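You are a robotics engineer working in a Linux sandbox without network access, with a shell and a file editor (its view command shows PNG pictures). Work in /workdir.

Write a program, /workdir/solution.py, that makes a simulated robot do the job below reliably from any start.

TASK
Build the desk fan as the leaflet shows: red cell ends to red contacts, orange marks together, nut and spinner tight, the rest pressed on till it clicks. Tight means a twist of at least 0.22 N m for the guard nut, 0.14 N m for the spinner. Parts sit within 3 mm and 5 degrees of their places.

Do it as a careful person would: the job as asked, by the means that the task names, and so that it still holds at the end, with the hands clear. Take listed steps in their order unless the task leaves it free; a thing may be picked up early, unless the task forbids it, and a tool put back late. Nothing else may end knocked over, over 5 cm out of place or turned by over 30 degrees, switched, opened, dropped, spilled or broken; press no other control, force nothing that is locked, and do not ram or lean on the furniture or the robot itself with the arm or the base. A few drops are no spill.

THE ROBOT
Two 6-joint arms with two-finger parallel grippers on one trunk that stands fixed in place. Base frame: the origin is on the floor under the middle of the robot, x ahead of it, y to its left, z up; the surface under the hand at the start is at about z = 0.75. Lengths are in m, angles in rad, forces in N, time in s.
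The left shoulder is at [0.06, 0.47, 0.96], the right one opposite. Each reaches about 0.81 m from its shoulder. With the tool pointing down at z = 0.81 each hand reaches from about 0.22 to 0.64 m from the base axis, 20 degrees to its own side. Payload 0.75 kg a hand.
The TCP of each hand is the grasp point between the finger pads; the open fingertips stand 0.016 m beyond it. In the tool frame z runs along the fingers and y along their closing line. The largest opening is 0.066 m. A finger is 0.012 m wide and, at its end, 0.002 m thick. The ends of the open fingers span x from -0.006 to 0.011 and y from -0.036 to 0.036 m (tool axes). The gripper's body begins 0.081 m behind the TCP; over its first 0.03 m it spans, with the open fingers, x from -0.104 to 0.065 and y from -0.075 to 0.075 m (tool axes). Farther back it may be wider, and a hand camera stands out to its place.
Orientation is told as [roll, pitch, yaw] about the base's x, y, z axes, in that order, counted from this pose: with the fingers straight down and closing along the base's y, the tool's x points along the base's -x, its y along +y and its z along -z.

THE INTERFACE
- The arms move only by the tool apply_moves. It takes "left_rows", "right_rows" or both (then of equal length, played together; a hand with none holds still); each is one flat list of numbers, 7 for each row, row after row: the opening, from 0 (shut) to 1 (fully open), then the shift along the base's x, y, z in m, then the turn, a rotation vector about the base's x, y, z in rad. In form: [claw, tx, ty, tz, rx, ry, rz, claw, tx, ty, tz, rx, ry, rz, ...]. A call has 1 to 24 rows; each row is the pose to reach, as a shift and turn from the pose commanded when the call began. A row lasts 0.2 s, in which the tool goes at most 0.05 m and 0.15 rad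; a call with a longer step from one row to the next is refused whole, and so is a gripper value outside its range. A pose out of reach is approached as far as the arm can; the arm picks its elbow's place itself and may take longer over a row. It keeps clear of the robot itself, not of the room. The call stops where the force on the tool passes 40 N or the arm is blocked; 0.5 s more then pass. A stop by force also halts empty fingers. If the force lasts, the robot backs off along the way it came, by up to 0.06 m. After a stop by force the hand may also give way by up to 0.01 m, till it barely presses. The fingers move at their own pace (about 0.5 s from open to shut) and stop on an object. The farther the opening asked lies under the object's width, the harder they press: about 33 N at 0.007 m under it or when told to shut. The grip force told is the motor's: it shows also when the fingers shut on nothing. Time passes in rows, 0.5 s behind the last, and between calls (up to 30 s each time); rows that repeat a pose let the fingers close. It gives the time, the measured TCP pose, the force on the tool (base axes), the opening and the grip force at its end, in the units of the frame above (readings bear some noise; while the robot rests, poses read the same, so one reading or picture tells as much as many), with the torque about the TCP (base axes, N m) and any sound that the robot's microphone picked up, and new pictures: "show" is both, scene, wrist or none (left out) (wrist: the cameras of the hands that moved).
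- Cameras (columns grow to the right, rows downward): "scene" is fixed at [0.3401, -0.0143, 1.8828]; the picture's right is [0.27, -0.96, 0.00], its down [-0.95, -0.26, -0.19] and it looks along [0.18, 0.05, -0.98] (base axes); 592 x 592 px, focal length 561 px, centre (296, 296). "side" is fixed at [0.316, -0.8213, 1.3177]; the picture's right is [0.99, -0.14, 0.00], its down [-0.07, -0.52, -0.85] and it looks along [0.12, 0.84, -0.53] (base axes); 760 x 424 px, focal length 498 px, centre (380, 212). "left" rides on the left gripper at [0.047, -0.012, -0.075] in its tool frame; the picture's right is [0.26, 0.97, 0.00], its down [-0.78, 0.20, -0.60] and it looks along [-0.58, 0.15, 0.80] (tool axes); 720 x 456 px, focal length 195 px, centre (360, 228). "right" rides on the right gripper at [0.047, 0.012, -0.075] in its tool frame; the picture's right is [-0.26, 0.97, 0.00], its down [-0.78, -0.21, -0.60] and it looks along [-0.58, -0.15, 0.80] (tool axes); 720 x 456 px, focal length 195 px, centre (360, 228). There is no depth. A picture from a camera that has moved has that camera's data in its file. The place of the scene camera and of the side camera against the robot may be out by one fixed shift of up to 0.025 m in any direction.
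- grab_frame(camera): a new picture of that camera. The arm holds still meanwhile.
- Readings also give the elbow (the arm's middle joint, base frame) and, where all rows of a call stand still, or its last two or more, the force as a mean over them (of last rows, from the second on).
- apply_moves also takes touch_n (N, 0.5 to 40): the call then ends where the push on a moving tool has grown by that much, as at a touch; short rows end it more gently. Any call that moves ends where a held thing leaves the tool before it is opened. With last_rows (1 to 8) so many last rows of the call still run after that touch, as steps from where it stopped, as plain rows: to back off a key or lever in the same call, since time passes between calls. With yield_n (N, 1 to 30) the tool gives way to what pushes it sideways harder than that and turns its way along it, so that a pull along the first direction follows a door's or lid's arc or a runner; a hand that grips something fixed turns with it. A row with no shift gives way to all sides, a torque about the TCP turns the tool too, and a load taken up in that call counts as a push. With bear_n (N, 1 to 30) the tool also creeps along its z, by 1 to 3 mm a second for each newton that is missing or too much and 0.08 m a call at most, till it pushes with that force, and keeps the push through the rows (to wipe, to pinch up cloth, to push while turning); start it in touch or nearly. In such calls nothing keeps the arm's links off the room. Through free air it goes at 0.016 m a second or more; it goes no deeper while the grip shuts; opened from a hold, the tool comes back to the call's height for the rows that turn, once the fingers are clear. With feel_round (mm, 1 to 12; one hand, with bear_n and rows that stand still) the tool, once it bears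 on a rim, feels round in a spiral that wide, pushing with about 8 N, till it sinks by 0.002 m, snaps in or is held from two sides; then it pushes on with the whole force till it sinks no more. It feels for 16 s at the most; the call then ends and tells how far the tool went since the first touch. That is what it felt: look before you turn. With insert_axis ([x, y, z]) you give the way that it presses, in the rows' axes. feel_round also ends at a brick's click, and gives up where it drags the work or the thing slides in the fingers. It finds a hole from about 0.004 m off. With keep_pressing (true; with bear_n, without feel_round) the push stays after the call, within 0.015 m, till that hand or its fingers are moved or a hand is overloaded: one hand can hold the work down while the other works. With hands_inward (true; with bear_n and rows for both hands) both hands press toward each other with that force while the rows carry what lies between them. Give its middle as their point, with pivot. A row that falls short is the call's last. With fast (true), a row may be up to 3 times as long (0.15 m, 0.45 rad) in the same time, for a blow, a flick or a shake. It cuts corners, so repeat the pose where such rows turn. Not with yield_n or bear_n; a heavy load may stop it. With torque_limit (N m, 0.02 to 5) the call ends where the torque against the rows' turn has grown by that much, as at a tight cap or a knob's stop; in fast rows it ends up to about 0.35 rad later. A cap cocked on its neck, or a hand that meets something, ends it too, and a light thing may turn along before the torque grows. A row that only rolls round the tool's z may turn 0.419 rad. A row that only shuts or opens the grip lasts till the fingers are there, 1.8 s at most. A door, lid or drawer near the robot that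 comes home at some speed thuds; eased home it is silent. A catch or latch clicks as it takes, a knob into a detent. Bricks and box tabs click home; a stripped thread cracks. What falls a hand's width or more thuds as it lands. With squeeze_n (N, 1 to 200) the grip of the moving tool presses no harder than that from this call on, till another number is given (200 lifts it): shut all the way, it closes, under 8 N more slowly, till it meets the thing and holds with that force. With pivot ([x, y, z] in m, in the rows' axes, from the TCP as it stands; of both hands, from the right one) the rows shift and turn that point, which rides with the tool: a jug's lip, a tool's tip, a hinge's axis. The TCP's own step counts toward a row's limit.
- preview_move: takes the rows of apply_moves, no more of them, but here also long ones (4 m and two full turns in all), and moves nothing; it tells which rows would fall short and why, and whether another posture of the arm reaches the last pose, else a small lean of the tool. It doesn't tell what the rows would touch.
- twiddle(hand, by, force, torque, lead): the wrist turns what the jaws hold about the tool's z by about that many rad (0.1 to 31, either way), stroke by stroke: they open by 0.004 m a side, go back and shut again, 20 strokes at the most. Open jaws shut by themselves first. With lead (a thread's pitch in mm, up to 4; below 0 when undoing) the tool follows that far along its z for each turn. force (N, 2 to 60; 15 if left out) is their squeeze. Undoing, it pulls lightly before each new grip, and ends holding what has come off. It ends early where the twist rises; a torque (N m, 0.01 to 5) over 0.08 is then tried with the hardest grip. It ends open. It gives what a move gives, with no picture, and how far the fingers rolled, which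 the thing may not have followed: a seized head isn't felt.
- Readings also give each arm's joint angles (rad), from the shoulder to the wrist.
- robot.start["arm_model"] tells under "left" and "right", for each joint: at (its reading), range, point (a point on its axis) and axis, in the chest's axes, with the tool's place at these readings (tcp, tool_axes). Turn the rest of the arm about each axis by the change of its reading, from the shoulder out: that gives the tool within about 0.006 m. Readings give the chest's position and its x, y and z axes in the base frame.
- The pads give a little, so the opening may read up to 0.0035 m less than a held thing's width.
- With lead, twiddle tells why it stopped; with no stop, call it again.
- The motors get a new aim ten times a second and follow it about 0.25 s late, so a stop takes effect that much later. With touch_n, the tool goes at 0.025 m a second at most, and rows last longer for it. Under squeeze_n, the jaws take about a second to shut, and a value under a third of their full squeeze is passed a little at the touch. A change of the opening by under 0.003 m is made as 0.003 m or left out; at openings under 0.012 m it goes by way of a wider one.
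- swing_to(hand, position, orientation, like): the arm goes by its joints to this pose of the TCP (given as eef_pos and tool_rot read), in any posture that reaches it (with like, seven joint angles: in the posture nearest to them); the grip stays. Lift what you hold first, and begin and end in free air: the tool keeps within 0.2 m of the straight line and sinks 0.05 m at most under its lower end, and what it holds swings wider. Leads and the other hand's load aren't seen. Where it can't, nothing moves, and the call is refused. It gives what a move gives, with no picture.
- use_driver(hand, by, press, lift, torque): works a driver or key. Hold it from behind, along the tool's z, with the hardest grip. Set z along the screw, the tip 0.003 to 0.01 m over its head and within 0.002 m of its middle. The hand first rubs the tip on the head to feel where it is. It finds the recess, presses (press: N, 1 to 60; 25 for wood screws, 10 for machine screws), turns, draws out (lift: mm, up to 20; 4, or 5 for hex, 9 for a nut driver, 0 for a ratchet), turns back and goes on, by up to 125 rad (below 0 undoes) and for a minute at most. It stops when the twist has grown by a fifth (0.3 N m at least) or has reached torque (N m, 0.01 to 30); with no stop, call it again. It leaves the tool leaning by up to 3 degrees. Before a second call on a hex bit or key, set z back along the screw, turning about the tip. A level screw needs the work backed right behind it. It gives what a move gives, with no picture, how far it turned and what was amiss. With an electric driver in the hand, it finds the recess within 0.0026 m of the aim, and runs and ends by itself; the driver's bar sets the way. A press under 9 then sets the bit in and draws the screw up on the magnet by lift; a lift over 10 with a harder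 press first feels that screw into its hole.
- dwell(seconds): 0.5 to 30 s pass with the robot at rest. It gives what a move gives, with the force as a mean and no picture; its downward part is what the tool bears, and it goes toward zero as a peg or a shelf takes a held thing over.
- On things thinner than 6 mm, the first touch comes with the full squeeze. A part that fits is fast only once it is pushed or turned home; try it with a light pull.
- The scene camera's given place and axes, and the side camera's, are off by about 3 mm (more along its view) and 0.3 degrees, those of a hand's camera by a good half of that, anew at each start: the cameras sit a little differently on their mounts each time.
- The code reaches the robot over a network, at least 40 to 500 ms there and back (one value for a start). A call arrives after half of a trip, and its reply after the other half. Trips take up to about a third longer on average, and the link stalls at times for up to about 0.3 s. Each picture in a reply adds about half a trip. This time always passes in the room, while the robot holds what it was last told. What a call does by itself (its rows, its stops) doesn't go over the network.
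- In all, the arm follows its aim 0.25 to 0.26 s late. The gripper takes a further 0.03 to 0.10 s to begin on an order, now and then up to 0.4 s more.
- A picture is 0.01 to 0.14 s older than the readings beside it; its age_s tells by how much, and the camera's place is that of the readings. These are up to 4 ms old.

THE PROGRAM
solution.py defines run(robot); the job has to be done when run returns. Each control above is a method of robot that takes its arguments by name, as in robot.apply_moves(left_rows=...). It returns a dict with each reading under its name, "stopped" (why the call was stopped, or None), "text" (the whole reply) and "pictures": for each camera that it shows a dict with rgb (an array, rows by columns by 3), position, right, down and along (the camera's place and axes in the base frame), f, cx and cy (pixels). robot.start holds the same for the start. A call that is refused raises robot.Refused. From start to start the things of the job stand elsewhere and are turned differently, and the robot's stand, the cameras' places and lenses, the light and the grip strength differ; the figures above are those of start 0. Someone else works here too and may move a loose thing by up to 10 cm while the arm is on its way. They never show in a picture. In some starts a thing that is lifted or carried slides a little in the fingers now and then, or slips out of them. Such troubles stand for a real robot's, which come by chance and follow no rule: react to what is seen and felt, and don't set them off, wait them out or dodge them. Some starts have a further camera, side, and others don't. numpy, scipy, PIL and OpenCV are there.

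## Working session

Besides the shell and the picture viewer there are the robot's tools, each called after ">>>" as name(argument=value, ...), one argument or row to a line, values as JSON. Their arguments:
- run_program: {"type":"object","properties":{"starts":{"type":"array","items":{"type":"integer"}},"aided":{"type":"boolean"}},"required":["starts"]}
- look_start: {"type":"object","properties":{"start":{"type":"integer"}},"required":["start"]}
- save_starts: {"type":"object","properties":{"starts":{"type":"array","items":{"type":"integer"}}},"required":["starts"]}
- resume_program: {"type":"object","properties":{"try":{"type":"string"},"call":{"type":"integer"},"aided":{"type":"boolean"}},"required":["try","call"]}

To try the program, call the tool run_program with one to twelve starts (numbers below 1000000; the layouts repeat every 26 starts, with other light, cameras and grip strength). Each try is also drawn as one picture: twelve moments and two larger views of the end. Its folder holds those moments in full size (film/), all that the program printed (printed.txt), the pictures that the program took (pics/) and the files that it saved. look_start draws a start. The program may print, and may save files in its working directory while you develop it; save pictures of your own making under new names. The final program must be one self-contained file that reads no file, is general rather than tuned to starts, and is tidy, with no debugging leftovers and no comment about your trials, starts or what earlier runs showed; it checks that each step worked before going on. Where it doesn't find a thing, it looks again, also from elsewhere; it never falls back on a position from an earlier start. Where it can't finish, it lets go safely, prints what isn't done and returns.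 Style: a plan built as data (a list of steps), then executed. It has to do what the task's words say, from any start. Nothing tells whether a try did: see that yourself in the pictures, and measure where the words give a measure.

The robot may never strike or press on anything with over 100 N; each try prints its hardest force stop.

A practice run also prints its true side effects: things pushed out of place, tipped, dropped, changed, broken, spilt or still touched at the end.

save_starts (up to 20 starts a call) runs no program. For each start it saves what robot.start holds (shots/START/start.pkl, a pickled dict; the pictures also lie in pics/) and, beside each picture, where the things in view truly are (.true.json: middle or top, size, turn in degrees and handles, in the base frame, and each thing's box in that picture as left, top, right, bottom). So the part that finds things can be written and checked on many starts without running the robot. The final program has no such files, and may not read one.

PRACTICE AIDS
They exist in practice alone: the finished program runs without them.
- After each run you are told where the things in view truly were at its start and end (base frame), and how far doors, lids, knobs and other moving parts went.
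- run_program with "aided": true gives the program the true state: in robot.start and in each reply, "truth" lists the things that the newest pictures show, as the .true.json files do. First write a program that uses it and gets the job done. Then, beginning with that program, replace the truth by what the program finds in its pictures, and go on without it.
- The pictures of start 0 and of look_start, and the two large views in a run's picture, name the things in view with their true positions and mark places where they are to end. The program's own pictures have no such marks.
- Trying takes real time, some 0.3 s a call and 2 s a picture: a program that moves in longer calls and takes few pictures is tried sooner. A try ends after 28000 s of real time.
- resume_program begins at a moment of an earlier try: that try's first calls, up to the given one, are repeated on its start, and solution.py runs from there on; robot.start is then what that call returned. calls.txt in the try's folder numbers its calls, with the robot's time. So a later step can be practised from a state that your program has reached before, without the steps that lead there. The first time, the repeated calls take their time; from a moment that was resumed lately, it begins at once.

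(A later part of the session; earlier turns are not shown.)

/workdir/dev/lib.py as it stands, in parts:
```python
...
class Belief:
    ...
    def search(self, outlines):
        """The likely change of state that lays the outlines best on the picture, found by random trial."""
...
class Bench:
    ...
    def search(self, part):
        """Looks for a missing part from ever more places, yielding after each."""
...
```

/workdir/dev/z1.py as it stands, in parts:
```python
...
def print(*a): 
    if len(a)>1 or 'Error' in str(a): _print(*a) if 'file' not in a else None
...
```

>>> run_program(
  starts=[204,205,208,213,214,215,216,217,218,219,220,221],
)

```text
start 204: the program ran to its end; ended at 985 s after 671 calls; force stops 0; side effects: none; picture: runs/056_start204/film.png
truly, at the start (base frame, m): desk fan base middle [0.58, -0.045, 0.763], turned -92.0 degrees; deep guard middle [0.664, 0.192, 0.772], turned 85.0 degrees; propeller middle [0.741, -0.377, 0.761], turned 2.0 degrees; battery cell middle [0.415, 0.018, 0.759], turned -140.0 degrees; battery cell middle [0.294, 0.173, 0.759], turned -162.0 degrees; base lid middle [0.666, 0.396, 0.763], turned -88.0 degrees; speed wheel middle [0.406, 0.107, 0.759], turned 83.0 degrees; column middle [0.735, -0.12, 0.793], turned 50.0 degrees; motor pod middle [0.425, -0.196, 0.8], turned -151.0 degrees; guard nut middle [0.544, -0.427, 0.758], turned -46.0 degrees; spinner middle [0.428, -0.478, 0.758], turned -63.0 degrees; domed guard middle [0.556, -0.23, 0.771], turned 180.0 degrees; hub cap middle [0.493, 0.436, 0.759], turned 135.0 degrees; cell rest middle [0.513, 0.09, 0.754], turned -90.0 degrees; cell rest middle [0.513, 0.195, 0.754], turned -90.0 degrees
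truly, at the end (base frame, m): desk fan base middle [0.326, -0.042, 0.763], turned 157.0 degrees; deep guard middle [0.326, -0.044, 0.895], turned -4.0 degrees; propeller middle [0.324, -0.042, 0.907], turned 46.0 degrees; battery cell middle [0.34, -0.009, 0.764], turned 157.0 degrees; battery cell middle [0.311, -0.079, 0.764], turned 157.0 degrees; base lid middle [0.326, -0.042, 0.783], turned 157.0 degrees; speed wheel middle [0.283, -0.026, 0.79], turned 86.0 degrees; column middle [0.326, -0.044, 0.798], turned 137.0 degrees; motor pod middle [0.326, -0.044, 0.88], turned -167.0 degrees; guard nut middle [0.326, -0.044, 0.884], turned -47.0 degrees; spinner middle [0.326, -0.044, 0.928], turned -9.0 degrees; domed guard middle [0.326, -0.044, 0.933], turned -155.0 degrees; hub cap middle [0.326, -0.044, 0.956], turned 60.0 degrees
spinner: the spinner is not where it was
The fan is built.
calls 671 sim 985.3 wall 1500 cpu 55

start 205: the program ran to its end; ended at 1165 s after 642 calls; force stops 1, the hardest at 40 N; side effects: none; picture: runs/056_start205/film.png
truly, at the start (base frame, m): desk fan base middle [0.486, -0.058, 0.763], turned -93.0 degrees; deep guard middle [0.586, 0.122, 0.772], turned -90.0 degrees; propeller middle [0.629, -0.502, 0.761], turned -129.0 degrees; battery cell middle [0.497, 0.341, 0.759], turned -24.0 degrees; battery cell middle [0.304, 0.15, 0.759], turned 70.0 degrees; base lid middle [0.739, 0.32, 0.763], turned -34.0 degrees; speed wheel middle [0.392, 0.217, 0.759], turned 16.0 degrees; column middle [0.329, -0.01, 0.793], turned 87.0 degrees; motor pod middle [0.375, -0.471, 0.8], turned 172.0 degrees; guard nut middle [0.358, -0.142, 0.758], turned 92.0 degrees; spinner middle [0.452,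 -0.244, 0.758], turned -142.0 degrees; domed guard middle [0.582, -0.284, 0.771], turned 83.0 degrees; hub cap middle [0.361, 0.384, 0.759], turned 102.0 degrees; cell rest middle [0.463, 0.195, 0.754], turned -90.0 degrees; cell rest middle [0.463, 0.09, 0.754], turned -90.0 degrees
truly, at the end (base frame, m): desk fan base middle [0.297, -0.027, 0.763], turned -61.0 degrees; deep guard middle [0.298, -0.027, 0.895], turned -113.0 degrees; propeller middle [0.3, -0.026, 0.907], turned -63.0 degrees; battery cell middle [0.331, -0.008, 0.764], turned -62.0 degrees; battery cell middle [0.264, -0.045, 0.764], turned -62.0 degrees; base lid middle [0.297, -0.027, 0.783], turned -62.0 degrees; speed wheel middle [0.32, -0.067, 0.79], turned -18.0 degrees; column middle [0.298, -0.027, 0.798], turned 78.0 degrees; motor pod middle [0.298, -0.027, 0.88], turned -133.0 degrees; guard nut middle [0.298, -0.027, 0.884], turned 52.0 degrees; spinner middle [0.298, -0.027, 0.928], turned -110.0 degrees; domed guard middle [0.298, -0.027, 0.933], turned 117.0 degrees; hub cap middle [0.298, -0.027, 0.956], turned 36.0 degrees
base: the fingers missed the base
The fan is built.
calls 642 sim 1164.9 wall 1651 cpu 48

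start 208: the program ran to its end; ended at 1337 s after 702 calls; force stops 0; side effects: none; picture: runs/056_start208/film.png
truly, at the start (base frame, m): desk fan base middle [0.564, 0.05, 0.763], turned -90.0 degrees; deep guard middle [0.651, 0.242, 0.772], turned -178.0 degrees; propeller middle [0.572, -0.34, 0.761], turned 130.0 degrees; battery cell middle [0.441, 0.104, 0.759], turned 8.0 degrees; battery cell middle [0.462, 0.491, 0.759], turned 132.0 degrees; base lid middle [0.722, 0.431, 0.763], turned -112.0 degrees; speed wheel middle [0.421, 0.296, 0.759], turned 41.0 degrees; column middle [0.459, -0.015, 0.793], turned 161.0 degrees; motor pod middle [0.467, -0.091, 0.8], turned -134.0 degrees; guard nut middle [0.381, -0.283, 0.758], turned 36.0 degrees; spinner middle [0.399, -0.211, 0.758], turned -51.0 degrees; domed guard middle [0.678, -0.115, 0.771], turned -88.0 degrees; hub cap middle [0.298, 0.277, 0.759], turned -157.0 degrees; cell rest middle [0.513, 0.295, 0.754], turned -90.0 degrees; cell rest middle [0.513, 0.19, 0.754], turned -90.0 degrees
truly, at the end (base frame, m): desk fan base middle [0.336, -0.053, 0.763], turned 151.0 degrees; deep guard middle [0.336, -0.055, 0.895], turned 154.0 degrees; propeller middle [0.335, -0.056, 0.907], turned 154.0 degrees; battery cell middle [0.318, -0.087, 0.764], turned 151.0 degrees; battery cell middle [0.354, -0.021, 0.764], turned 151.0 degrees; base lid middle [0.336, -0.053, 0.783], turned 151.0 degrees; speed wheel middle [0.296, -0.032, 0.79], turned 33.0 degrees; column middle [0.336, -0.054, 0.798], turned 128.0 degrees; motor pod middle [0.336, -0.054, 0.88], turned -141.0 degrees; guard nut middle [0.336, -0.054, 0.884], turned -9.0 degrees; spinner middle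 [0.336, -0.054, 0.928], turned -63.0 degrees; domed guard middle [0.336, -0.055, 0.933], turned -60.0 degrees; hub cap middle [0.336, -0.055, 0.956], turned -122.0 degrees
base: the base is not where it was
base: the base slipped in the left hand
The fan is built.
calls 702 sim 1337.0 wall 1958 cpu 57

start 213: the program ran to its end; ended at 1145 s after 669 calls; force stops 0; side effects: none; picture: runs/056_start213/film.png
truly, at the start (base frame, m): desk fan base middle [0.464, -0.05, 0.763], turned -90.0 degrees; deep guard middle [0.579, 0.134, 0.772], turned -82.0 degrees; propeller middle [0.644, -0.397, 0.761], turned 75.0 degrees; battery cell middle [0.332, -0.04, 0.759], turned -151.0 degrees; battery cell middle [0.274, 0.441, 0.759], turned 87.0 degrees; base lid middle [0.653, 0.34, 0.763], turned 42.0 degrees; speed wheel middle [0.341, 0.041, 0.759], turned 128.0 degrees; column middle [0.459, -0.397, 0.793], turned -108.0 degrees; motor pod middle [0.63, -0.032, 0.8], turned 19.0 degrees; guard nut middle [0.377, -0.213, 0.758], turned 179.0 degrees; spinner middle [0.276, -0.279, 0.758], turned 33.0 degrees; domed guard middle [0.555, -0.218, 0.771], turned -85.0 degrees; hub cap middle [0.364, 0.364, 0.759], turned -79.0 degrees; cell rest middle [0.413, 0.195, 0.754], turned -90.0 degrees; cell rest middle [0.413, 0.09, 0.754], turned -90.0 degrees
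truly, at the end (base frame, m): desk fan base middle [0.305, -0.039, 0.763], turned -113.0 degrees; deep guard middle [0.306, -0.04, 0.895], turned 152.0 degrees; propeller middle [0.303, -0.041, 0.907], turned 119.0 degrees; battery cell middle [0.341, -0.054, 0.764], turned -113.0 degrees; battery cell middle [0.271, -0.025, 0.764], turned -113.0 degrees; base lid middle [0.305, -0.039, 0.783], turned -112.0 degrees; speed wheel middle [0.288, -0.082, 0.79], turned 68.0 degrees; column middle [0.306, -0.04, 0.798], turned -106.0 degrees; motor pod middle [0.306, -0.04, 0.88], turned -84.0 degrees; guard nut middle [0.306, -0.04, 0.884], turned 131.0 degrees; spinner middle [0.306, -0.04, 0.928], turned 28.0 degrees; domed guard middle [0.306, -0.04, 0.933], turned -56.0 degrees; hub cap middle [0.306, -0.04, 0.956], turned -49.0 degrees; cell rest middle [0.413, 0.195, 0.754], turned -90.0 degrees
The fan is built.
calls 669 sim 1145.0 wall 1645 cpu 48

start 214: the program ran to its end; ended at 1047 s after 652 calls; force stops 0; side effects: none; picture: runs/056_start214/film.png
truly, at the start (base frame, m): desk fan base middle [0.514, 0.001, 0.763], turned -90.0 degrees; deep guard middle [0.596, 0.182, 0.772], turned -92.0 degrees; propeller middle [0.569, -0.376, 0.761], turned 41.0 degrees; battery cell middle [0.532, 0.308, 0.759], turned -151.0 degrees; battery cell middle [0.287, 0.096, 0.759], turned -7.0 degrees; base lid middle [0.603, 0.452, 0.763], turned -58.0 degrees; speed wheel middle [0.359, 0.179, 0.759], turned 170.0 degrees; column middle [0.339, -0.26, 0.793], turned -77.0 degrees; motor pod middle [0.459, -0.21, 0.8], turned -89.0 degrees; guard nut middle [0.335, -0.061, 0.758], turned 120.0 degrees; spinner middle [0.396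, -0.237, 0.758], turned 161.0 degrees; domed guard middle [0.593, -0.165, 0.771], turned -90.0 degrees; hub cap middle [0.338, 0.316, 0.759], turned 82.0 degrees; cell rest middle [0.463, 0.245, 0.754], turned -90.0 degrees; cell rest middle [0.463, 0.14, 0.754], turned -90.0 degrees
truly, at the end (base frame, m): desk fan base middle [0.307, -0.073, 0.763], turned 109.0 degrees; deep guard middle [0.306, -0.074, 0.895], turned 125.0 degrees; propeller middle [0.304, -0.072, 0.907], turned 41.0 degrees; battery cell middle [0.342, -0.062, 0.764], turned 109.0 degrees; battery cell middle [0.27, -0.086, 0.764], turned 109.0 degrees; base lid middle [0.307, -0.073, 0.783], turned 109.0 degrees; speed wheel middle [0.291, -0.031, 0.79], turned 57.0 degrees; column middle [0.306, -0.074, 0.798], turned -135.0 degrees; motor pod middle [0.306, -0.074, 0.88], turned -135.0 degrees; guard nut middle [0.306, -0.074, 0.884], turned 42.0 degrees; spinner middle [0.306, -0.074, 0.928], turned 136.0 degrees; domed guard middle [0.306, -0.074, 0.933], turned -56.0 degrees; hub cap middle [0.306, -0.074, 0.956], turned -13.0 degrees
The fan is built.
calls 652 sim 1047.0 wall 1555 cpu 48

start 215: the program ran to its end; ended at 1182 s after 668 calls; force stops 0; side effects: none; picture: runs/056_start215/film.png
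truly, at the start (base frame, m): desk fan base middle [0.514, 0.0, 0.763], turned -90.0 degrees; deep guard middle [0.574, 0.176, 0.772], turned -92.0 degrees; propeller middle [0.552, -0.365, 0.761], turned -169.0 degrees; battery cell middle [0.334, 0.141, 0.762], turned -45.0 degrees; battery cell middle [0.308, 0.342, 0.759], turned -71.0 degrees; base lid middle [0.722, 0.369, 0.763], turned -22.0 degrees; speed wheel middle [0.477, 0.284, 0.759], turned -92.0 degrees; column middle [0.474, -0.244, 0.793], turned 119.0 degrees; motor pod middle [0.351, -0.096, 0.8], turned -129.0 degrees; guard nut middle [0.498, -0.509, 0.758], turned 138.0 degrees; spinner middle [0.471, -0.109, 0.758], turned -13.0 degrees; domed guard middle [0.643, -0.18, 0.771], turned -89.0 degrees; hub cap middle [0.338, 0.487, 0.759], turned -35.0 degrees; cell rest middle [0.363, 0.15, 0.754], turned -98.0 degrees; cell rest middle [0.463, 0.14, 0.754], turned -90.0 degrees
truly, at the end (base frame, m): desk fan base middle [0.291, -0.028, 0.763], turned -77.0 degrees; deep guard middle [0.293, -0.027, 0.895], turned -103.0 degrees; propeller middle [0.295, -0.029, 0.907], turned -123.0 degrees; battery cell middle [0.255, -0.036, 0.764], turned -78.0 degrees; battery cell middle [0.33, -0.019, 0.764], turned -78.0 degrees; base lid middle [0.291, -0.028, 0.783], turned -76.0 degrees; speed wheel middle [0.303, -0.072, 0.79], turned -158.0 degrees; column middle [0.293, -0.027, 0.798], turned 126.0 degrees; motor pod middle [0.293, -0.027, 0.88], turned -133.0 degrees; guard nut middle [0.293, -0.027, 0.884], turned 170.0 degrees; spinner middle [0.293, -0.027, 0.928], turned -5.0 degrees; domed guard middle [0.293, -0.027, 0.933], turned -57.0 degrees; hub cap middle [0.293, -0.027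, 0.956], turned -146.0 degrees; cell rest middle [0.363, 0.15, 0.754], turned -98.0 degrees
second cell: the second cell does not go on
second cell: the second cell is not where it was
The fan is built.
calls 668 sim 1182.2 wall 1686 cpu 61

start 216: the program ran to its end; ended at 951 s after 626 calls; force stops 0; side effects: none; picture: runs/056_start216/film.png
truly, at the start (base frame, m): desk fan base middle [0.336, -0.195, 0.763], turned 89.0 degrees; deep guard middle [0.557, 0.118, 0.772], turned -92.0 degrees; propeller middle [0.575, -0.431, 0.761], turned -83.0 degrees; battery cell middle [0.324, 0.211, 0.759], turned -44.0 degrees; battery cell middle [0.445, -0.05, 0.759], turned 69.0 degrees; base lid middle [0.658, 0.305, 0.763], turned 11.0 degrees; speed wheel middle [0.406, 0.385, 0.759], turned -45.0 degrees; column middle [0.607, -0.007, 0.793], turned 146.0 degrees; motor pod middle [0.516, -0.084, 0.8], turned 74.0 degrees; guard nut middle [0.439, -0.352, 0.758], turned -52.0 degrees; spinner middle [0.338, -0.456, 0.758], turned -143.0 degrees; domed guard middle [0.523, -0.221, 0.771], turned -93.0 degrees; hub cap middle [0.295, -0.034, 0.759], turned -97.0 degrees; cell rest middle [0.413, 0.09, 0.754], turned -90.0 degrees; cell rest middle [0.413, 0.195, 0.754], turned -90.0 degrees; desk fan leaflet middle [0.773, -0.085, 0.883], turned -84.0 degrees
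truly, at the end (base frame, m): desk fan base middle [0.301, -0.018, 0.763], turned 2.0 degrees; deep guard middle [0.301, -0.017, 0.895], turned -95.0 degrees; propeller middle [0.302, -0.015, 0.907], turned -24.0 degrees; battery cell middle [0.303, -0.055, 0.764], turned 2.0 degrees; battery cell middle [0.299, 0.021, 0.764], turned 2.0 degrees; base lid middle [0.301, -0.018, 0.783], turned 3.0 degrees; speed wheel middle [0.347, -0.015, 0.79], turned -116.0 degrees; column middle [0.301, -0.017, 0.798], turned 35.0 degrees; motor pod middle [0.301, -0.017, 0.88], turned 78.0 degrees; guard nut middle [0.301, -0.017, 0.884], turned -42.0 degrees; spinner middle [0.301, -0.017, 0.928], turned -105.0 degrees; domed guard middle [0.301, -0.017, 0.933], turned -61.0 degrees; hub cap middle [0.301, -0.017, 0.956], turned -76.0 degrees; cell rest middle [0.413, 0.195, 0.754], turned -90.0 degrees
The fan is built.
calls 626 sim 951.4 wall 1484 cpu 46

start 217: the program ran to its end; ended at 1277 s after 686 calls; force stops 1, the hardest at 40 N; side effects: none; picture: runs/056_start217/film.png
truly, at the start (base frame, m): desk fan base middle [0.514, 0.0, 0.763], turned -90.0 degrees; deep guard middle [0.648, 0.176, 0.772], turned -88.0 degrees; propeller middle [0.572, -0.428, 0.761], turned 117.0 degrees; battery cell middle [0.321, 0.018, 0.759], turned 111.0 degrees; battery cell middle [0.366, 0.257, 0.759], turned -1.0 degrees; base lid middle [0.589, 0.387, 0.763], turned 7.0 degrees; speed wheel middle [0.52, 0.116, 0.759], turned 155.0 degrees; column middle [0.304, 0.172, 0.793], turned 81.0 degrees; motor pod middle [0.288, -0.112, 0.8], turned -124.0 degrees; guard nut middle [0.418, -0.311, 0.758], turned -28.0 degrees; spinner middle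 [0.488, -0.131, 0.758], turned 1.0 degrees; domed guard middle [0.604, -0.168, 0.771], turned -94.0 degrees; hub cap middle [0.56, 0.532, 0.759], turned 149.0 degrees; cell rest middle [0.463, 0.245, 0.754], turned -90.0 degrees; cell rest middle [0.463, 0.14, 0.754], turned -90.0 degrees
truly, at the end (base frame, m): desk fan base middle [0.306, -0.041, 0.763], turned 180.0 degrees; deep guard middle [0.307, -0.042, 0.895], turned -101.0 degrees; propeller middle [0.305, -0.045, 0.907], turned 168.0 degrees; battery cell middle [0.307, -0.004, 0.764], turned 179.0 degrees; battery cell middle [0.306, -0.08, 0.764], turned 179.0 degrees; base lid middle [0.306, -0.041, 0.783], turned 180.0 degrees; speed wheel middle [0.26, -0.042, 0.79], turned 103.0 degrees; column middle [0.306, -0.042, 0.798], turned 38.0 degrees; motor pod middle [0.306, -0.042, 0.88], turned -163.0 degrees; guard nut middle [0.306, -0.042, 0.884], turned -34.0 degrees; spinner middle [0.306, -0.042, 0.928], turned 21.0 degrees; domed guard middle [0.307, -0.042, 0.933], turned -62.0 degrees; hub cap middle [0.307, -0.042, 0.956], turned 72.0 degrees
lid: the fingers missed the lid
The fan is built.
calls 686 sim 1276.6 wall 1851 cpu 51

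start 218: the program ran to its end; ended at 931 s after 601 calls; force stops 1, the hardest at 40 N; side effects: none; picture: runs/056_start218/film.png
truly, at the start (base frame, m): desk fan base middle [0.559, -0.018, 0.763], turned -86.0 degrees; deep guard middle [0.587, 0.192, 0.772], turned 13.0 degrees; propeller middle [0.599, -0.442, 0.761], turned 174.0 degrees; battery cell middle [0.357, 0.136, 0.759], turned -38.0 degrees; battery cell middle [0.419, -0.108, 0.759], turned -77.0 degrees; base lid middle [0.709, 0.4, 0.763], turned 99.0 degrees; speed wheel middle [0.33, 0.228, 0.759], turned -125.0 degrees; column middle [0.484, -0.267, 0.793], turned 156.0 degrees; motor pod middle [0.379, -0.308, 0.8], turned 58.0 degrees; guard nut middle [0.47, -0.412, 0.758], turned 32.0 degrees; spinner middle [0.4, -0.197, 0.758], turned 46.0 degrees; domed guard middle [0.617, -0.23, 0.771], turned 178.0 degrees; hub cap middle [0.529, 0.372, 0.759], turned -88.0 degrees; cell rest middle [0.463, 0.245, 0.754], turned -90.0 degrees; cell rest middle [0.463, 0.14, 0.754], turned -90.0 degrees
truly, at the end (base frame, m): desk fan base middle [0.299, -0.009, 0.763], turned -78.0 degrees; deep guard middle [0.3, -0.009, 0.895], turned -20.0 degrees; propeller middle [0.302, -0.011, 0.907], turned -121.0 degrees; battery cell middle [0.263, -0.017, 0.764], turned -79.0 degrees; battery cell middle [0.337, -0.001, 0.764], turned -78.0 degrees; base lid middle [0.299, -0.009, 0.783], turned -79.0 degrees; speed wheel middle [0.309, -0.054, 0.79], turned -134.0 degrees; column middle [0.3, -0.009, 0.798], turned 175.0 degrees; motor pod middle [0.3, -0.009, 0.88], turned 73.0 degrees; guard nut middle [0.3, -0.009, 0.884], turned 54.0 degrees; spinner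 middle [0.3, -0.009, 0.928], turned 88.0 degrees; domed guard middle [0.3, -0.009, 0.933], turned -147.0 degrees; hub cap middle [0.3, -0.009, 0.956], turned -137.0 degrees
The fan is built.
calls 601 sim 930.5 wall 1409 cpu 44

start 219: the program ran to its end; ended at 952 s after 627 calls; force stops 0; side effects: none; picture: runs/056_start219/film.png
truly, at the start (base frame, m): desk fan base middle [0.514, 0.0, 0.763], turned -90.0 degrees; deep guard middle [0.586, 0.173, 0.772], turned -89.0 degrees; propeller middle [0.598, -0.443, 0.761], turned 172.0 degrees; battery cell middle [0.36, 0.225, 0.759], turned 145.0 degrees; battery cell middle [0.385, 0.082, 0.759], turned 117.0 degrees; base lid middle [0.672, 0.375, 0.763], turned -28.0 degrees; speed wheel middle [0.357, 0.322, 0.759], turned -52.0 degrees; column middle [0.638, 0.037, 0.793], turned -108.0 degrees; motor pod middle [0.374, -0.107, 0.8], turned 139.0 degrees; guard nut middle [0.316, -0.226, 0.758], turned -167.0 degrees; spinner middle [0.475, -0.327, 0.758], turned 106.0 degrees; domed guard middle [0.589, -0.203, 0.771], turned -102.0 degrees; hub cap middle [0.525, 0.325, 0.759], turned -171.0 degrees; cell rest middle [0.463, 0.245, 0.754], turned -90.0 degrees; cell rest middle [0.463, 0.14, 0.754], turned -90.0 degrees
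truly, at the end (base frame, m): desk fan base middle [0.305, -0.038, 0.763], turned 157.0 degrees; deep guard middle [0.305, -0.039, 0.895], turned -143.0 degrees; propeller middle [0.306, -0.042, 0.907], turned -153.0 degrees; battery cell middle [0.29, -0.074, 0.764], turned 157.0 degrees; battery cell middle [0.32, -0.004, 0.764], turned 157.0 degrees; base lid middle [0.305, -0.038, 0.784], turned 159.0 degrees; speed wheel middle [0.262, -0.023, 0.791], turned -132.0 degrees; column middle [0.305, -0.039, 0.798], turned 103.0 degrees; motor pod middle [0.305, -0.039, 0.88], turned 97.0 degrees; guard nut middle [0.305, -0.039, 0.884], turned 157.0 degrees; spinner middle [0.305, -0.039, 0.928], turned 122.0 degrees; domed guard middle [0.305, -0.039, 0.933], turned -61.0 degrees; hub cap middle [0.305, -0.039, 0.956], turned 140.0 degrees
The fan is built.
calls 627 sim 951.7 wall 1503 cpu 47

start 220: the program ran to its end; ended at 1074 s after 673 calls; force stops 0; side effects: none; picture: runs/056_start220/film.png
truly, at the start (base frame, m): desk fan base middle [0.509, 0.013, 0.763], turned -89.0 degrees; deep guard middle [0.644, 0.206, 0.772], turned 76.0 degrees; propeller middle [0.679, -0.41, 0.761], turned 104.0 degrees; battery cell middle [0.397, -0.191, 0.759], turned -111.0 degrees; battery cell middle [0.432, 0.301, 0.762], turned -40.0 degrees; base lid middle [0.715, 0.403, 0.763], turned -90.0 degrees; speed wheel middle [0.374, 0.442, 0.759], turned 13.0 degrees; column middle [0.334, -0.036, 0.793], turned -26.0 degrees; motor pod middle [0.383, 0.118, 0.8], turned 81.0 degrees; guard nut middle [0.464, -0.19, 0.758], turned -106.0 degrees; spinner middle [0.471, -0.347, 0.758], turned -40.0 degrees; domed guard middle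 [0.611, -0.165, 0.771], turned -101.0 degrees; hub cap middle [0.309, 0.293, 0.759], turned -130.0 degrees; cell rest middle [0.463, 0.14, 0.754], turned -90.0 degrees; cell rest middle [0.445, 0.259, 0.754], turned -112.0 degrees
truly, at the end (base frame, m): desk fan base middle [0.308, -0.015, 0.763], turned 113.0 degrees; deep guard middle [0.307, -0.015, 0.895], turned 7.0 degrees; propeller middle [0.304, -0.016, 0.907], turned 114.0 degrees; battery cell middle [0.272, -0.03, 0.764], turned 113.0 degrees; battery cell middle [0.342, -0.001, 0.764], turned 113.0 degrees; base lid middle [0.308, -0.015, 0.783], turned 113.0 degrees; speed wheel middle [0.289, 0.027, 0.79], turned -131.0 degrees; column middle [0.307, -0.015, 0.798], turned -106.0 degrees; motor pod middle [0.307, -0.015, 0.88], turned -22.0 degrees; guard nut middle [0.307, -0.015, 0.884], turned -177.0 degrees; spinner middle [0.307, -0.015, 0.928], turned -44.0 degrees; domed guard middle [0.307, -0.015, 0.933], turned -70.0 degrees; hub cap middle [0.307, -0.015, 0.956], turned -94.0 degrees
The fan is built.
calls 673 sim 1073.6 wall 1653 cpu 51

start 221: the program ran to its end; ended at 965 s after 642 calls; force stops 1, the hardest at 40 N; side effects: none; picture: runs/056_start221/film.png
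truly, at the start (base frame, m): desk fan base middle [0.48, -0.049, 0.763], turned -91.0 degrees; deep guard middle [0.535, 0.17, 0.772], turned -89.0 degrees; propeller middle [0.713, -0.326, 0.761], turned -98.0 degrees; battery cell middle [0.287, 0.131, 0.759], turned 15.0 degrees; battery cell middle [0.288, 0.048, 0.759], turned -28.0 degrees; base lid middle [0.588, 0.397, 0.763], turned 131.0 degrees; speed wheel middle [0.352, 0.36, 0.759], turned 37.0 degrees; column middle [0.382, -0.21, 0.793], turned -60.0 degrees; motor pod middle [0.332, -0.035, 0.8], turned -18.0 degrees; guard nut middle [0.365, -0.362, 0.758], turned -45.0 degrees; spinner middle [0.547, -0.422, 0.758], turned -178.0 degrees; domed guard middle [0.524, -0.218, 0.771], turned -94.0 degrees; hub cap middle [0.333, 0.222, 0.759], turned -5.0 degrees; cell rest middle [0.413, 0.195, 0.754], turned -90.0 degrees; cell rest middle [0.413, 0.09, 0.754], turned -90.0 degrees
truly, at the end (base frame, m): desk fan base middle [0.306, -0.071, 0.763], turned -150.0 degrees; deep guard middle [0.307, -0.072, 0.895], turned -159.0 degrees; propeller middle [0.309, -0.072, 0.907], turned -75.0 degrees; battery cell middle [0.326, -0.105, 0.764], turned -150.0 degrees; battery cell middle [0.288, -0.039, 0.764], turned -150.0 degrees; base lid middle [0.306, -0.071, 0.783], turned -150.0 degrees; speed wheel middle [0.267, -0.095, 0.79], turned -56.0 degrees; column middle [0.307, -0.072, 0.798], turned -133.0 degrees; motor pod middle [0.307, -0.072, 0.88], turned -112.0 degrees; guard nut middle [0.307, -0.072, 0.884], turned -111.0 degrees; spinner middle [0.307, -0.072, 0.928], turned -149.0 degrees; domed guard middle [0.307, -0.072, 0.933], turned -61.0 degrees; hub cap middle [0.307,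 -0.072, 0.956], turned 37.0 degrees; cell rest middle [0.413, 0.195, 0.754], turned -90.0 degrees
The fan is built.
calls 642 sim 964.6 wall 1466 cpu 47
```

```bash
cd /workdir && cat > dev/clicks.py <<'E'
import sys,glob,re
for d in sorted(sum((glob.glob(f'/workdir/runs/{a}_*') for a in sys.argv[1:]),[])):
    step=None; c={}; tq={}; other=[]
    for l in open(d+'/log.txt'):
        m=re.search(r'== (.*) t=',l)
        if m: step=m[1]; c[step]=0
        if "'heard'" in l:
            h=re.search(r"'heard': ([^}]*)",l)[1]
            if 'click' in h: c[step]+=1
            if re.sub(r"a click|[\[\]', ]","",h): other.append((step,h[:50]))
        m=re.search(r'tighten True (\S+)',l)
        if m: tq[step]=m[1]
    print(d[-12:],' '.join(f'{k.split()[-1][:4]}:{v}' for k,v in c.items()),list(tq.values()),other)
E
python dev/clicks.py 053 055 056
```

```text
053_start185 base:0 cell:0 cell:0 lid:0 whee:0 colu:0 pod:0 guar:0 nut:0 prop:0 spin:0 guar:0 cap:0 ['0.48', '0.58'] [('first cell', "'snap'"), ('second cell', "'snap'"), ('lid', "'snap'"), ('speed wheel', "'snap'"), ('column', "'snap'"), ('motor pod', "'snap'"), ('domed guard', "'snap'"), ('hub cap', "'snap'")]
053_start186 base:0 cell:0 cell:0 lid:0 whee:0 colu:0 pod:0 guar:0 nut:0 prop:0 spin:0 guar:0 cap:0 ['0.58', '0.49'] [('first cell', "'snap'"), ('second cell', "'snap'"), ('lid', "'snap'"), ('speed wheel', "'snap'"), ('column', "'snap'"), ('motor pod', "'snap'"), ('domed guard', "'snap'"), ('hub cap', "'snap'")]
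053_start187 base:0 cell:0 cell:0 lid:0 whee:0 colu:0 pod:0 guar:0 nut:0 prop:0 spin:0 guar:0 cap:0 ['0.48', '0.41'] [('first cell', "'snap'"), ('second cell', "'snap'"), ('lid', "'snap'"), ('speed wheel', "'snap'"), ('column', "'snap'"), ('motor pod', "'snap'"), ('domed guard', "'snap'"), ('hub cap', "'snap'")]
053_start188 base:0 cell:0 cell:0 lid:0 whee:0 colu:0 pod:0 guar:0 nut:0 prop:0 spin:0 guar:0 cap:0 ['0.53', '0.42'] [('first cell', "'snap'"), ('lid', "'snap'"), ('speed wheel', "'snap'"), ('column', "'snap'"), ('motor pod', "'snap'"), ('domed guard', "'snap'"), ('hub cap', "'snap'")]
053_start189 base:0 cell:0 cell:0 lid:0 whee:0 colu:0 pod:0 guar:0 nut:0 prop:0 spin:0 guar:0 cap:0 ['0.5', '0.54'] [('first cell', "'snap'"), ('second cell', "'snap'"), ('lid', "'snap'"), ('speed wheel', "'snap'"), ('column', "'snap'"), ('motor pod', "'snap'"), ('domed guard', "'snap'"), ('hub cap', "'snap'")]
053_start190 base:0 cell:0 cell:0 lid:0 whee:0 colu:0 pod:0 guar:0 nut:0 prop:0 spin:0 guar:0 cap:0 ['0.55', '0.42'] [('first cell', "'snap'"), ('second cell', "'snap'"), ('lid', "'snap'"), ('speed wheel', "'snap'"), ('column', "'snap'"), ('motor pod', "'snap'"), ('domed guard', "'snap'"), ('hub cap', "'snap'")]
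053_start191 base:0 cell:0 cell:0 lid:0 whee:0 colu:0 pod:0 guar:0 nut:0 prop:0 spin:0 guar:0 cap:0 ['0.49', '0.37'] [('first cell', "'snap'"), ('second cell', "'snap'"), ('lid', "'snap'"), ('speed wheel', "'snap'"), ('column', "'snap'"), ('motor pod', "'snap'"), ('domed guard', "'snap'"), ('hub cap', "'snap'")]
053_start192 base:0 cell:0 cell:0 lid:0 whee:0 colu:0 pod:0 guar:0 nut:0 prop:0 spin:0 ['0.48'] [('first cell', "'snap'"), ('lid', "'snap'"), ('speed wheel', "'snap'"), ('column', "'snap'"), ('motor pod', "'snap'")]
053_start193 base:0 cell:0 cell:0 lid:0 whee:0 colu:0 pod:0 guar:0 nut:0 prop:0 spin:0 guar:0 cap:0 ['0.56', '0.44'] [('first cell', "'snap'"), ('second cell', "'snap'"), ('lid', "'snap'"), ('speed wheel', "'snap'"), ('column', "'snap'"), ('motor pod', "'snap'"), ('domed guard', "'snap'"), ('hub cap', "'snap'")]
053_start194 base:0 cell:0 cell:0 lid:0 whee:0 colu:0 pod:0 guar:0 nut:0 prop:0 spin:0 guar:0 cap:0 ['0.52', '0.65'] [('first cell', "'snap'"), ('second cell', "'snap'"), ('lid', "'snap'"), ('speed wheel', "'snap'"), ('column', "'snap'"), ('motor pod', "'snap'"), ('domed guard', "'snap'"), ('hub cap', "'snap'")]
053_start195 base:0 cell:0 cell:0 lid:0 whee:0 colu:0 pod:0 guar:0 nut:0 prop:0 spin:0 guar:0 cap:0 ['0.52', '0.44'] [('first cell', "'snap'"), ('second cell', "'snap'"), ('lid', "'snap'"), ('speed wheel', "'snap'"), ('column', "'snap'"), ('motor pod', "'snap'"), ('domed guard', "'snap'"), ('hub cap', "'snap'")]
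053_start196 base:0 cell:0 cell:0 lid:0 whee:0 colu:0 pod:0 guar:0 nut:0 prop:0 spin:0 guar:0 cap:0 ['0.48', '0.43'] [('first cell', "'snap'"), ('second cell', "'snap'"), ('lid', "'snap'"), ('speed wheel', "'snap'"), ('column', "'snap'"), ('motor pod', "'snap'"), ('domed guard', "'snap'"), ('hub cap', "'snap'")]
055_start201 base:0 cell:0 cell:0 lid:0 whee:0 colu:0 pod:0 guar:0 nut:0 prop:0 spin:0 guar:0 cap:0 ['0.51', '0.56'] [('first cell', "'snap'"), ('lid', "'snap'"), ('speed wheel', "'snap'"), ('column', "'snap'"), ('motor pod', "'snap'"), ('domed guard', "'snap'"), ('hub cap', "'snap'")]
055_start202 base:0 cell:0 cell:0 lid:0 whee:0 colu:0 pod:0 guar:0 nut:0 prop:0 spin:0 guar:0 cap:0 ['0.51', '0.53'] [('first cell', "'snap'"), ('second cell', "'snap'"), ('lid', "'snap'"), ('speed wheel', "'snap'"), ('column', "'snap'"), ('motor pod', "'snap'"), ('domed guard', "'snap'"), ('hub cap', "'snap'")]
055_start203 base:0 cell:0 cell:0 lid:0 whee:0 colu:0 pod:0 guar:0 nut:0 prop:0 spin:0 guar:0 cap:0 ['0.51', '0.37'] [('first cell', "'snap'"), ('second cell', "'snap'"), ('lid', "'snap'"), ('speed wheel', "'snap'"), ('column', "'snap'"), ('motor pod', "'snap'"), ('domed guard', "'snap'"), ('hub cap', "'snap'")]
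055_start204 base:0 cell:0 cell:0 lid:0 whee:0 colu:0 pod:0 guar:0 nut:0 prop:0 spin:0 ['0.65'] [('first cell', "'snap'"), ('second cell', "'snap'"), ('lid', "'snap'"), ('speed wheel', "'snap'"), ('column', "'snap'"), ('motor pod', "'snap'")]
055_start205 base:0 cell:0 cell:0 lid:0 whee:0 [] [('first cell', "'snap'"), ('second cell', "'snap'"), ('lid', "'snap'")]
055_start206 base:0 cell:0 cell:0 lid:0 whee:0 colu:0 pod:0 guar:0 nut:0 prop:0 spin:0 guar:0 cap:0 ['0.51', '0.42'] [('first cell', "'snap'"), ('second cell', "'snap'"), ('lid', "'snap'"), ('speed wheel', "'snap'"), ('column', "'snap'"), ('motor pod', "'snap'"), ('domed guard', "'snap'"), ('hub cap', "'snap'")]
055_start207 base:0 cell:0 cell:0 lid:0 whee:0 colu:0 pod:0 guar:0 nut:0 prop:0 spin:0 guar:0 cap:0 ['0.53', '0.47'] [('first cell', "'snap'"), ('second cell', "'snap'"), ('lid', "'snap'"), ('speed wheel', "'snap'"), ('column', "'snap'"), ('motor pod', "'snap'"), ('domed guard', "'snap'"), ('hub cap', "'snap'")]
055_start208 base:0 cell:0 cell:0 lid:0 whee:0 colu:0 pod:0 guar:0 nut:0 [] [('first cell', "'snap'"), ('second cell', "'snap'"), ('lid', "'snap'"), ('speed wheel', "'snap'"), ('column', "'snap'"), ('motor pod', "'snap'")]
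055_start209 base:0 cell:0 cell:0 lid:0 whee:0 colu:0 pod:0 guar:0 nut:0 prop:0 spin:0 guar:0 cap:0 ['0.5', '0.53'] [('first cell', "'snap'"), ('second cell', "'snap'"), ('lid', "'snap'"), ('speed wheel', "'snap'"), ('column', "'snap'"), ('motor pod', "'snap'"), ('domed guard', "'snap'"), ('hub cap', "'snap'")]
055_start210 base:0 cell:0 cell:0 lid:0 whee:0 colu:0 pod:0 guar:0 nut:0 prop:0 spin:0 guar:0 cap:0 ['0.49', '0.48'] [('first cell', "'snap'"), ('second cell', "'snap'"), ('lid', "'snap'"), ('speed wheel', "'snap'"), ('column', "'snap'"), ('motor pod', "'snap'"), ('domed guard', "'snap'"), ('hub cap', "'snap'")]
055_start211 base:0 cell:0 cell:0 lid:0 whee:0 colu:0 pod:0 guar:0 nut:0 prop:0 spin:0 guar:0 cap:0 ['0.51', '0.64'] [('first cell', "'snap'"), ('second cell', "'snap'"), ('lid', "'snap'"), ('speed wheel', "'snap'"), ('column', "'snap'"), ('motor pod', "'snap'"), ('domed guard', "'snap'"), ('hub cap', "'snap'")]
055_start212 base:0 cell:0 cell:0 lid:0 whee:0 colu:0 pod:0 guar:0 nut:0 prop:0 spin:0 guar:0 cap:0 ['0.51', '0.61'] [('first cell', "'snap'"), ('second cell', "'snap'"), ('lid', "'snap'"), ('speed wheel', "'snap'"), ('column', "'snap'"), ('motor pod', "'snap'"), ('domed guard', "'snap'"), ('hub cap', "'snap'")]
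056_start204 base:0 cell:0 cell:0 lid:0 whee:0 colu:0 pod:0 guar:0 nut:0 prop:0 spin:0 guar:0 cap:0 ['0.53', '0.37'] [('first cell', "'snap'"), ('second cell', "'snap'"), ('lid', "'snap'"), ('speed wheel', "'snap'"), ('column', "'snap'"), ('motor pod', "'snap'"), ('domed guard', "'snap'"), ('hub cap', "'snap'")]
056_start205 base:0 cell:0 cell:0 lid:0 whee:0 colu:0 pod:0 guar:0 nut:0 prop:0 spin:0 guar:0 cap:0 ['0.53', '0.42'] [('first cell', "'snap'"), ('second cell', "'snap'"), ('lid', "'snap'"), ('speed wheel', "'snap'"), ('column', "'snap'"), ('motor pod', "'snap'"), ('domed guard', "'snap'"), ('hub cap', "'snap'")]
056_start208 base:0 cell:0 cell:0 lid:0 whee:0 colu:0 pod:0 guar:0 nut:0 prop:0 spin:0 guar:0 cap:0 ['0.5', '0.46'] [('first cell', "'snap'"), ('lid', "'snap'"), ('speed wheel', "'snap'"), ('column', "'snap'"), ('motor pod', "'snap'"), ('domed guard', "'snap'"), ('hub cap', "'snap'")]
056_start213 base:0 cell:0 cell:0 lid:0 whee:0 colu:0 pod:0 guar:0 nut:0 prop:0 spin:0 guar:0 cap:0 ['0.53', '0.49'] [('first cell', "'snap'"), ('second cell', "'snap'"), ('lid', "'snap'"), ('speed wheel', "'snap'"), ('column', "'snap'"), ('motor pod', "'snap'"), ('domed guard', "'snap'"), ('hub cap', "'snap'")]
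056_start214 base:0 cell:0 cell:0 lid:0 whee:0 colu:0 pod:0 guar:0 nut:0 prop:0 spin:0 guar:0 cap:0 ['0.49', '0.48'] [('first cell', "'snap'"), ('second cell', "'snap'"), ('lid', "'snap'"), ('speed wheel', "'snap'"), ('column', "'snap'"), ('motor pod', "'snap'"), ('domed guard', "'snap'"), ('hub cap', "'snap'")]
056_start215 base:0 cell:0 cell:0 lid:0 whee:0 colu:0 pod:0 guar:0 nut:0 prop:0 spin:0 guar:0 cap:0 ['0.5', '0.41'] [('first cell', "'snap'"), ('second cell', "'snap'"), ('lid', "'snap'"), ('speed wheel', "'snap'"), ('column', "'snap'"), ('motor pod', "'snap'"), ('domed guard', "'snap'"), ('hub cap', "'snap'")]
056_start216 base:0 cell:0 cell:0 lid:0 whee:0 colu:0 pod:0 guar:0 nut:0 prop:0 spin:0 guar:0 cap:0 ['0.5', '0.58'] [('first cell', "'snap'"), ('second cell', "'snap'"), ('lid', "'snap'"), ('speed wheel', "'snap'"), ('column', "'snap'"), ('motor pod', "'snap'"), ('domed guard', "'snap'"), ('hub cap', "'snap'")]
056_start217 base:0 cell:0 cell:0 lid:0 whee:0 colu:0 pod:0 guar:0 nut:0 prop:0 spin:0 guar:0 cap:0 ['0.58', '0.44'] [('first cell', "'snap'"), ('lid', "'snap'"), ('speed wheel', "'snap'"), ('column', "'snap'"), ('motor pod', "'snap'"), ('domed guard', "'snap'"), ('hub cap', "'snap'")]
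056_start218 base:0 cell:0 cell:0 lid:0 whee:0 colu:0 pod:0 guar:0 nut:0 prop:0 spin:0 guar:0 cap:0 ['0.49', '0.56'] [('first cell', "'snap'"), ('second cell', "'snap'"), ('lid', "'snap'"), ('speed wheel', "'snap'"), ('column', "'snap'"), ('motor pod', "'snap'"), ('domed guard', "'snap'"), ('hub cap', "'snap'")]
056_start219 base:0 cell:0 cell:0 lid:0 whee:0 colu:0 pod:0 guar:0 nut:0 prop:0 spin:0 guar:0 cap:0 ['0.54', '0.61'] [('second cell', "'snap'"), ('lid', "'snap'"), ('speed wheel', "'snap'"), ('column', "'snap'"), ('motor pod', "'snap'"), ('domed guard', "'snap'"), ('hub cap', "'snap'")]
056_start220 base:0 cell:0 cell:0 lid:0 whee:0 colu:0 pod:0 guar:0 nut:0 prop:0 spin:0 guar:0 cap:0 ['0.56', '0.51'] [('first cell', "'snap'"), ('second cell', "'snap'"), ('lid', "'snap'"), ('speed wheel', "'snap'"), ('column', "'snap'"), ('motor pod', "'snap'"), ('domed guard', "'snap'"), ('hub cap', "'snap'")]
056_start221 base:0 cell:0 cell:0 lid:0 whee:0 colu:0 pod:0 guar:0 nut:0 prop:0 spin:0 guar:0 cap:0 ['0.48', '0.43'] [('first cell', "'snap'"), ('second cell', "'snap'"), ('lid', "'snap'"), ('speed wheel', "'snap'"), ('column', "'snap'"), ('motor pod', "'snap'"), ('domed guard', "'snap'"), ('hub cap', "'snap'")]
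```

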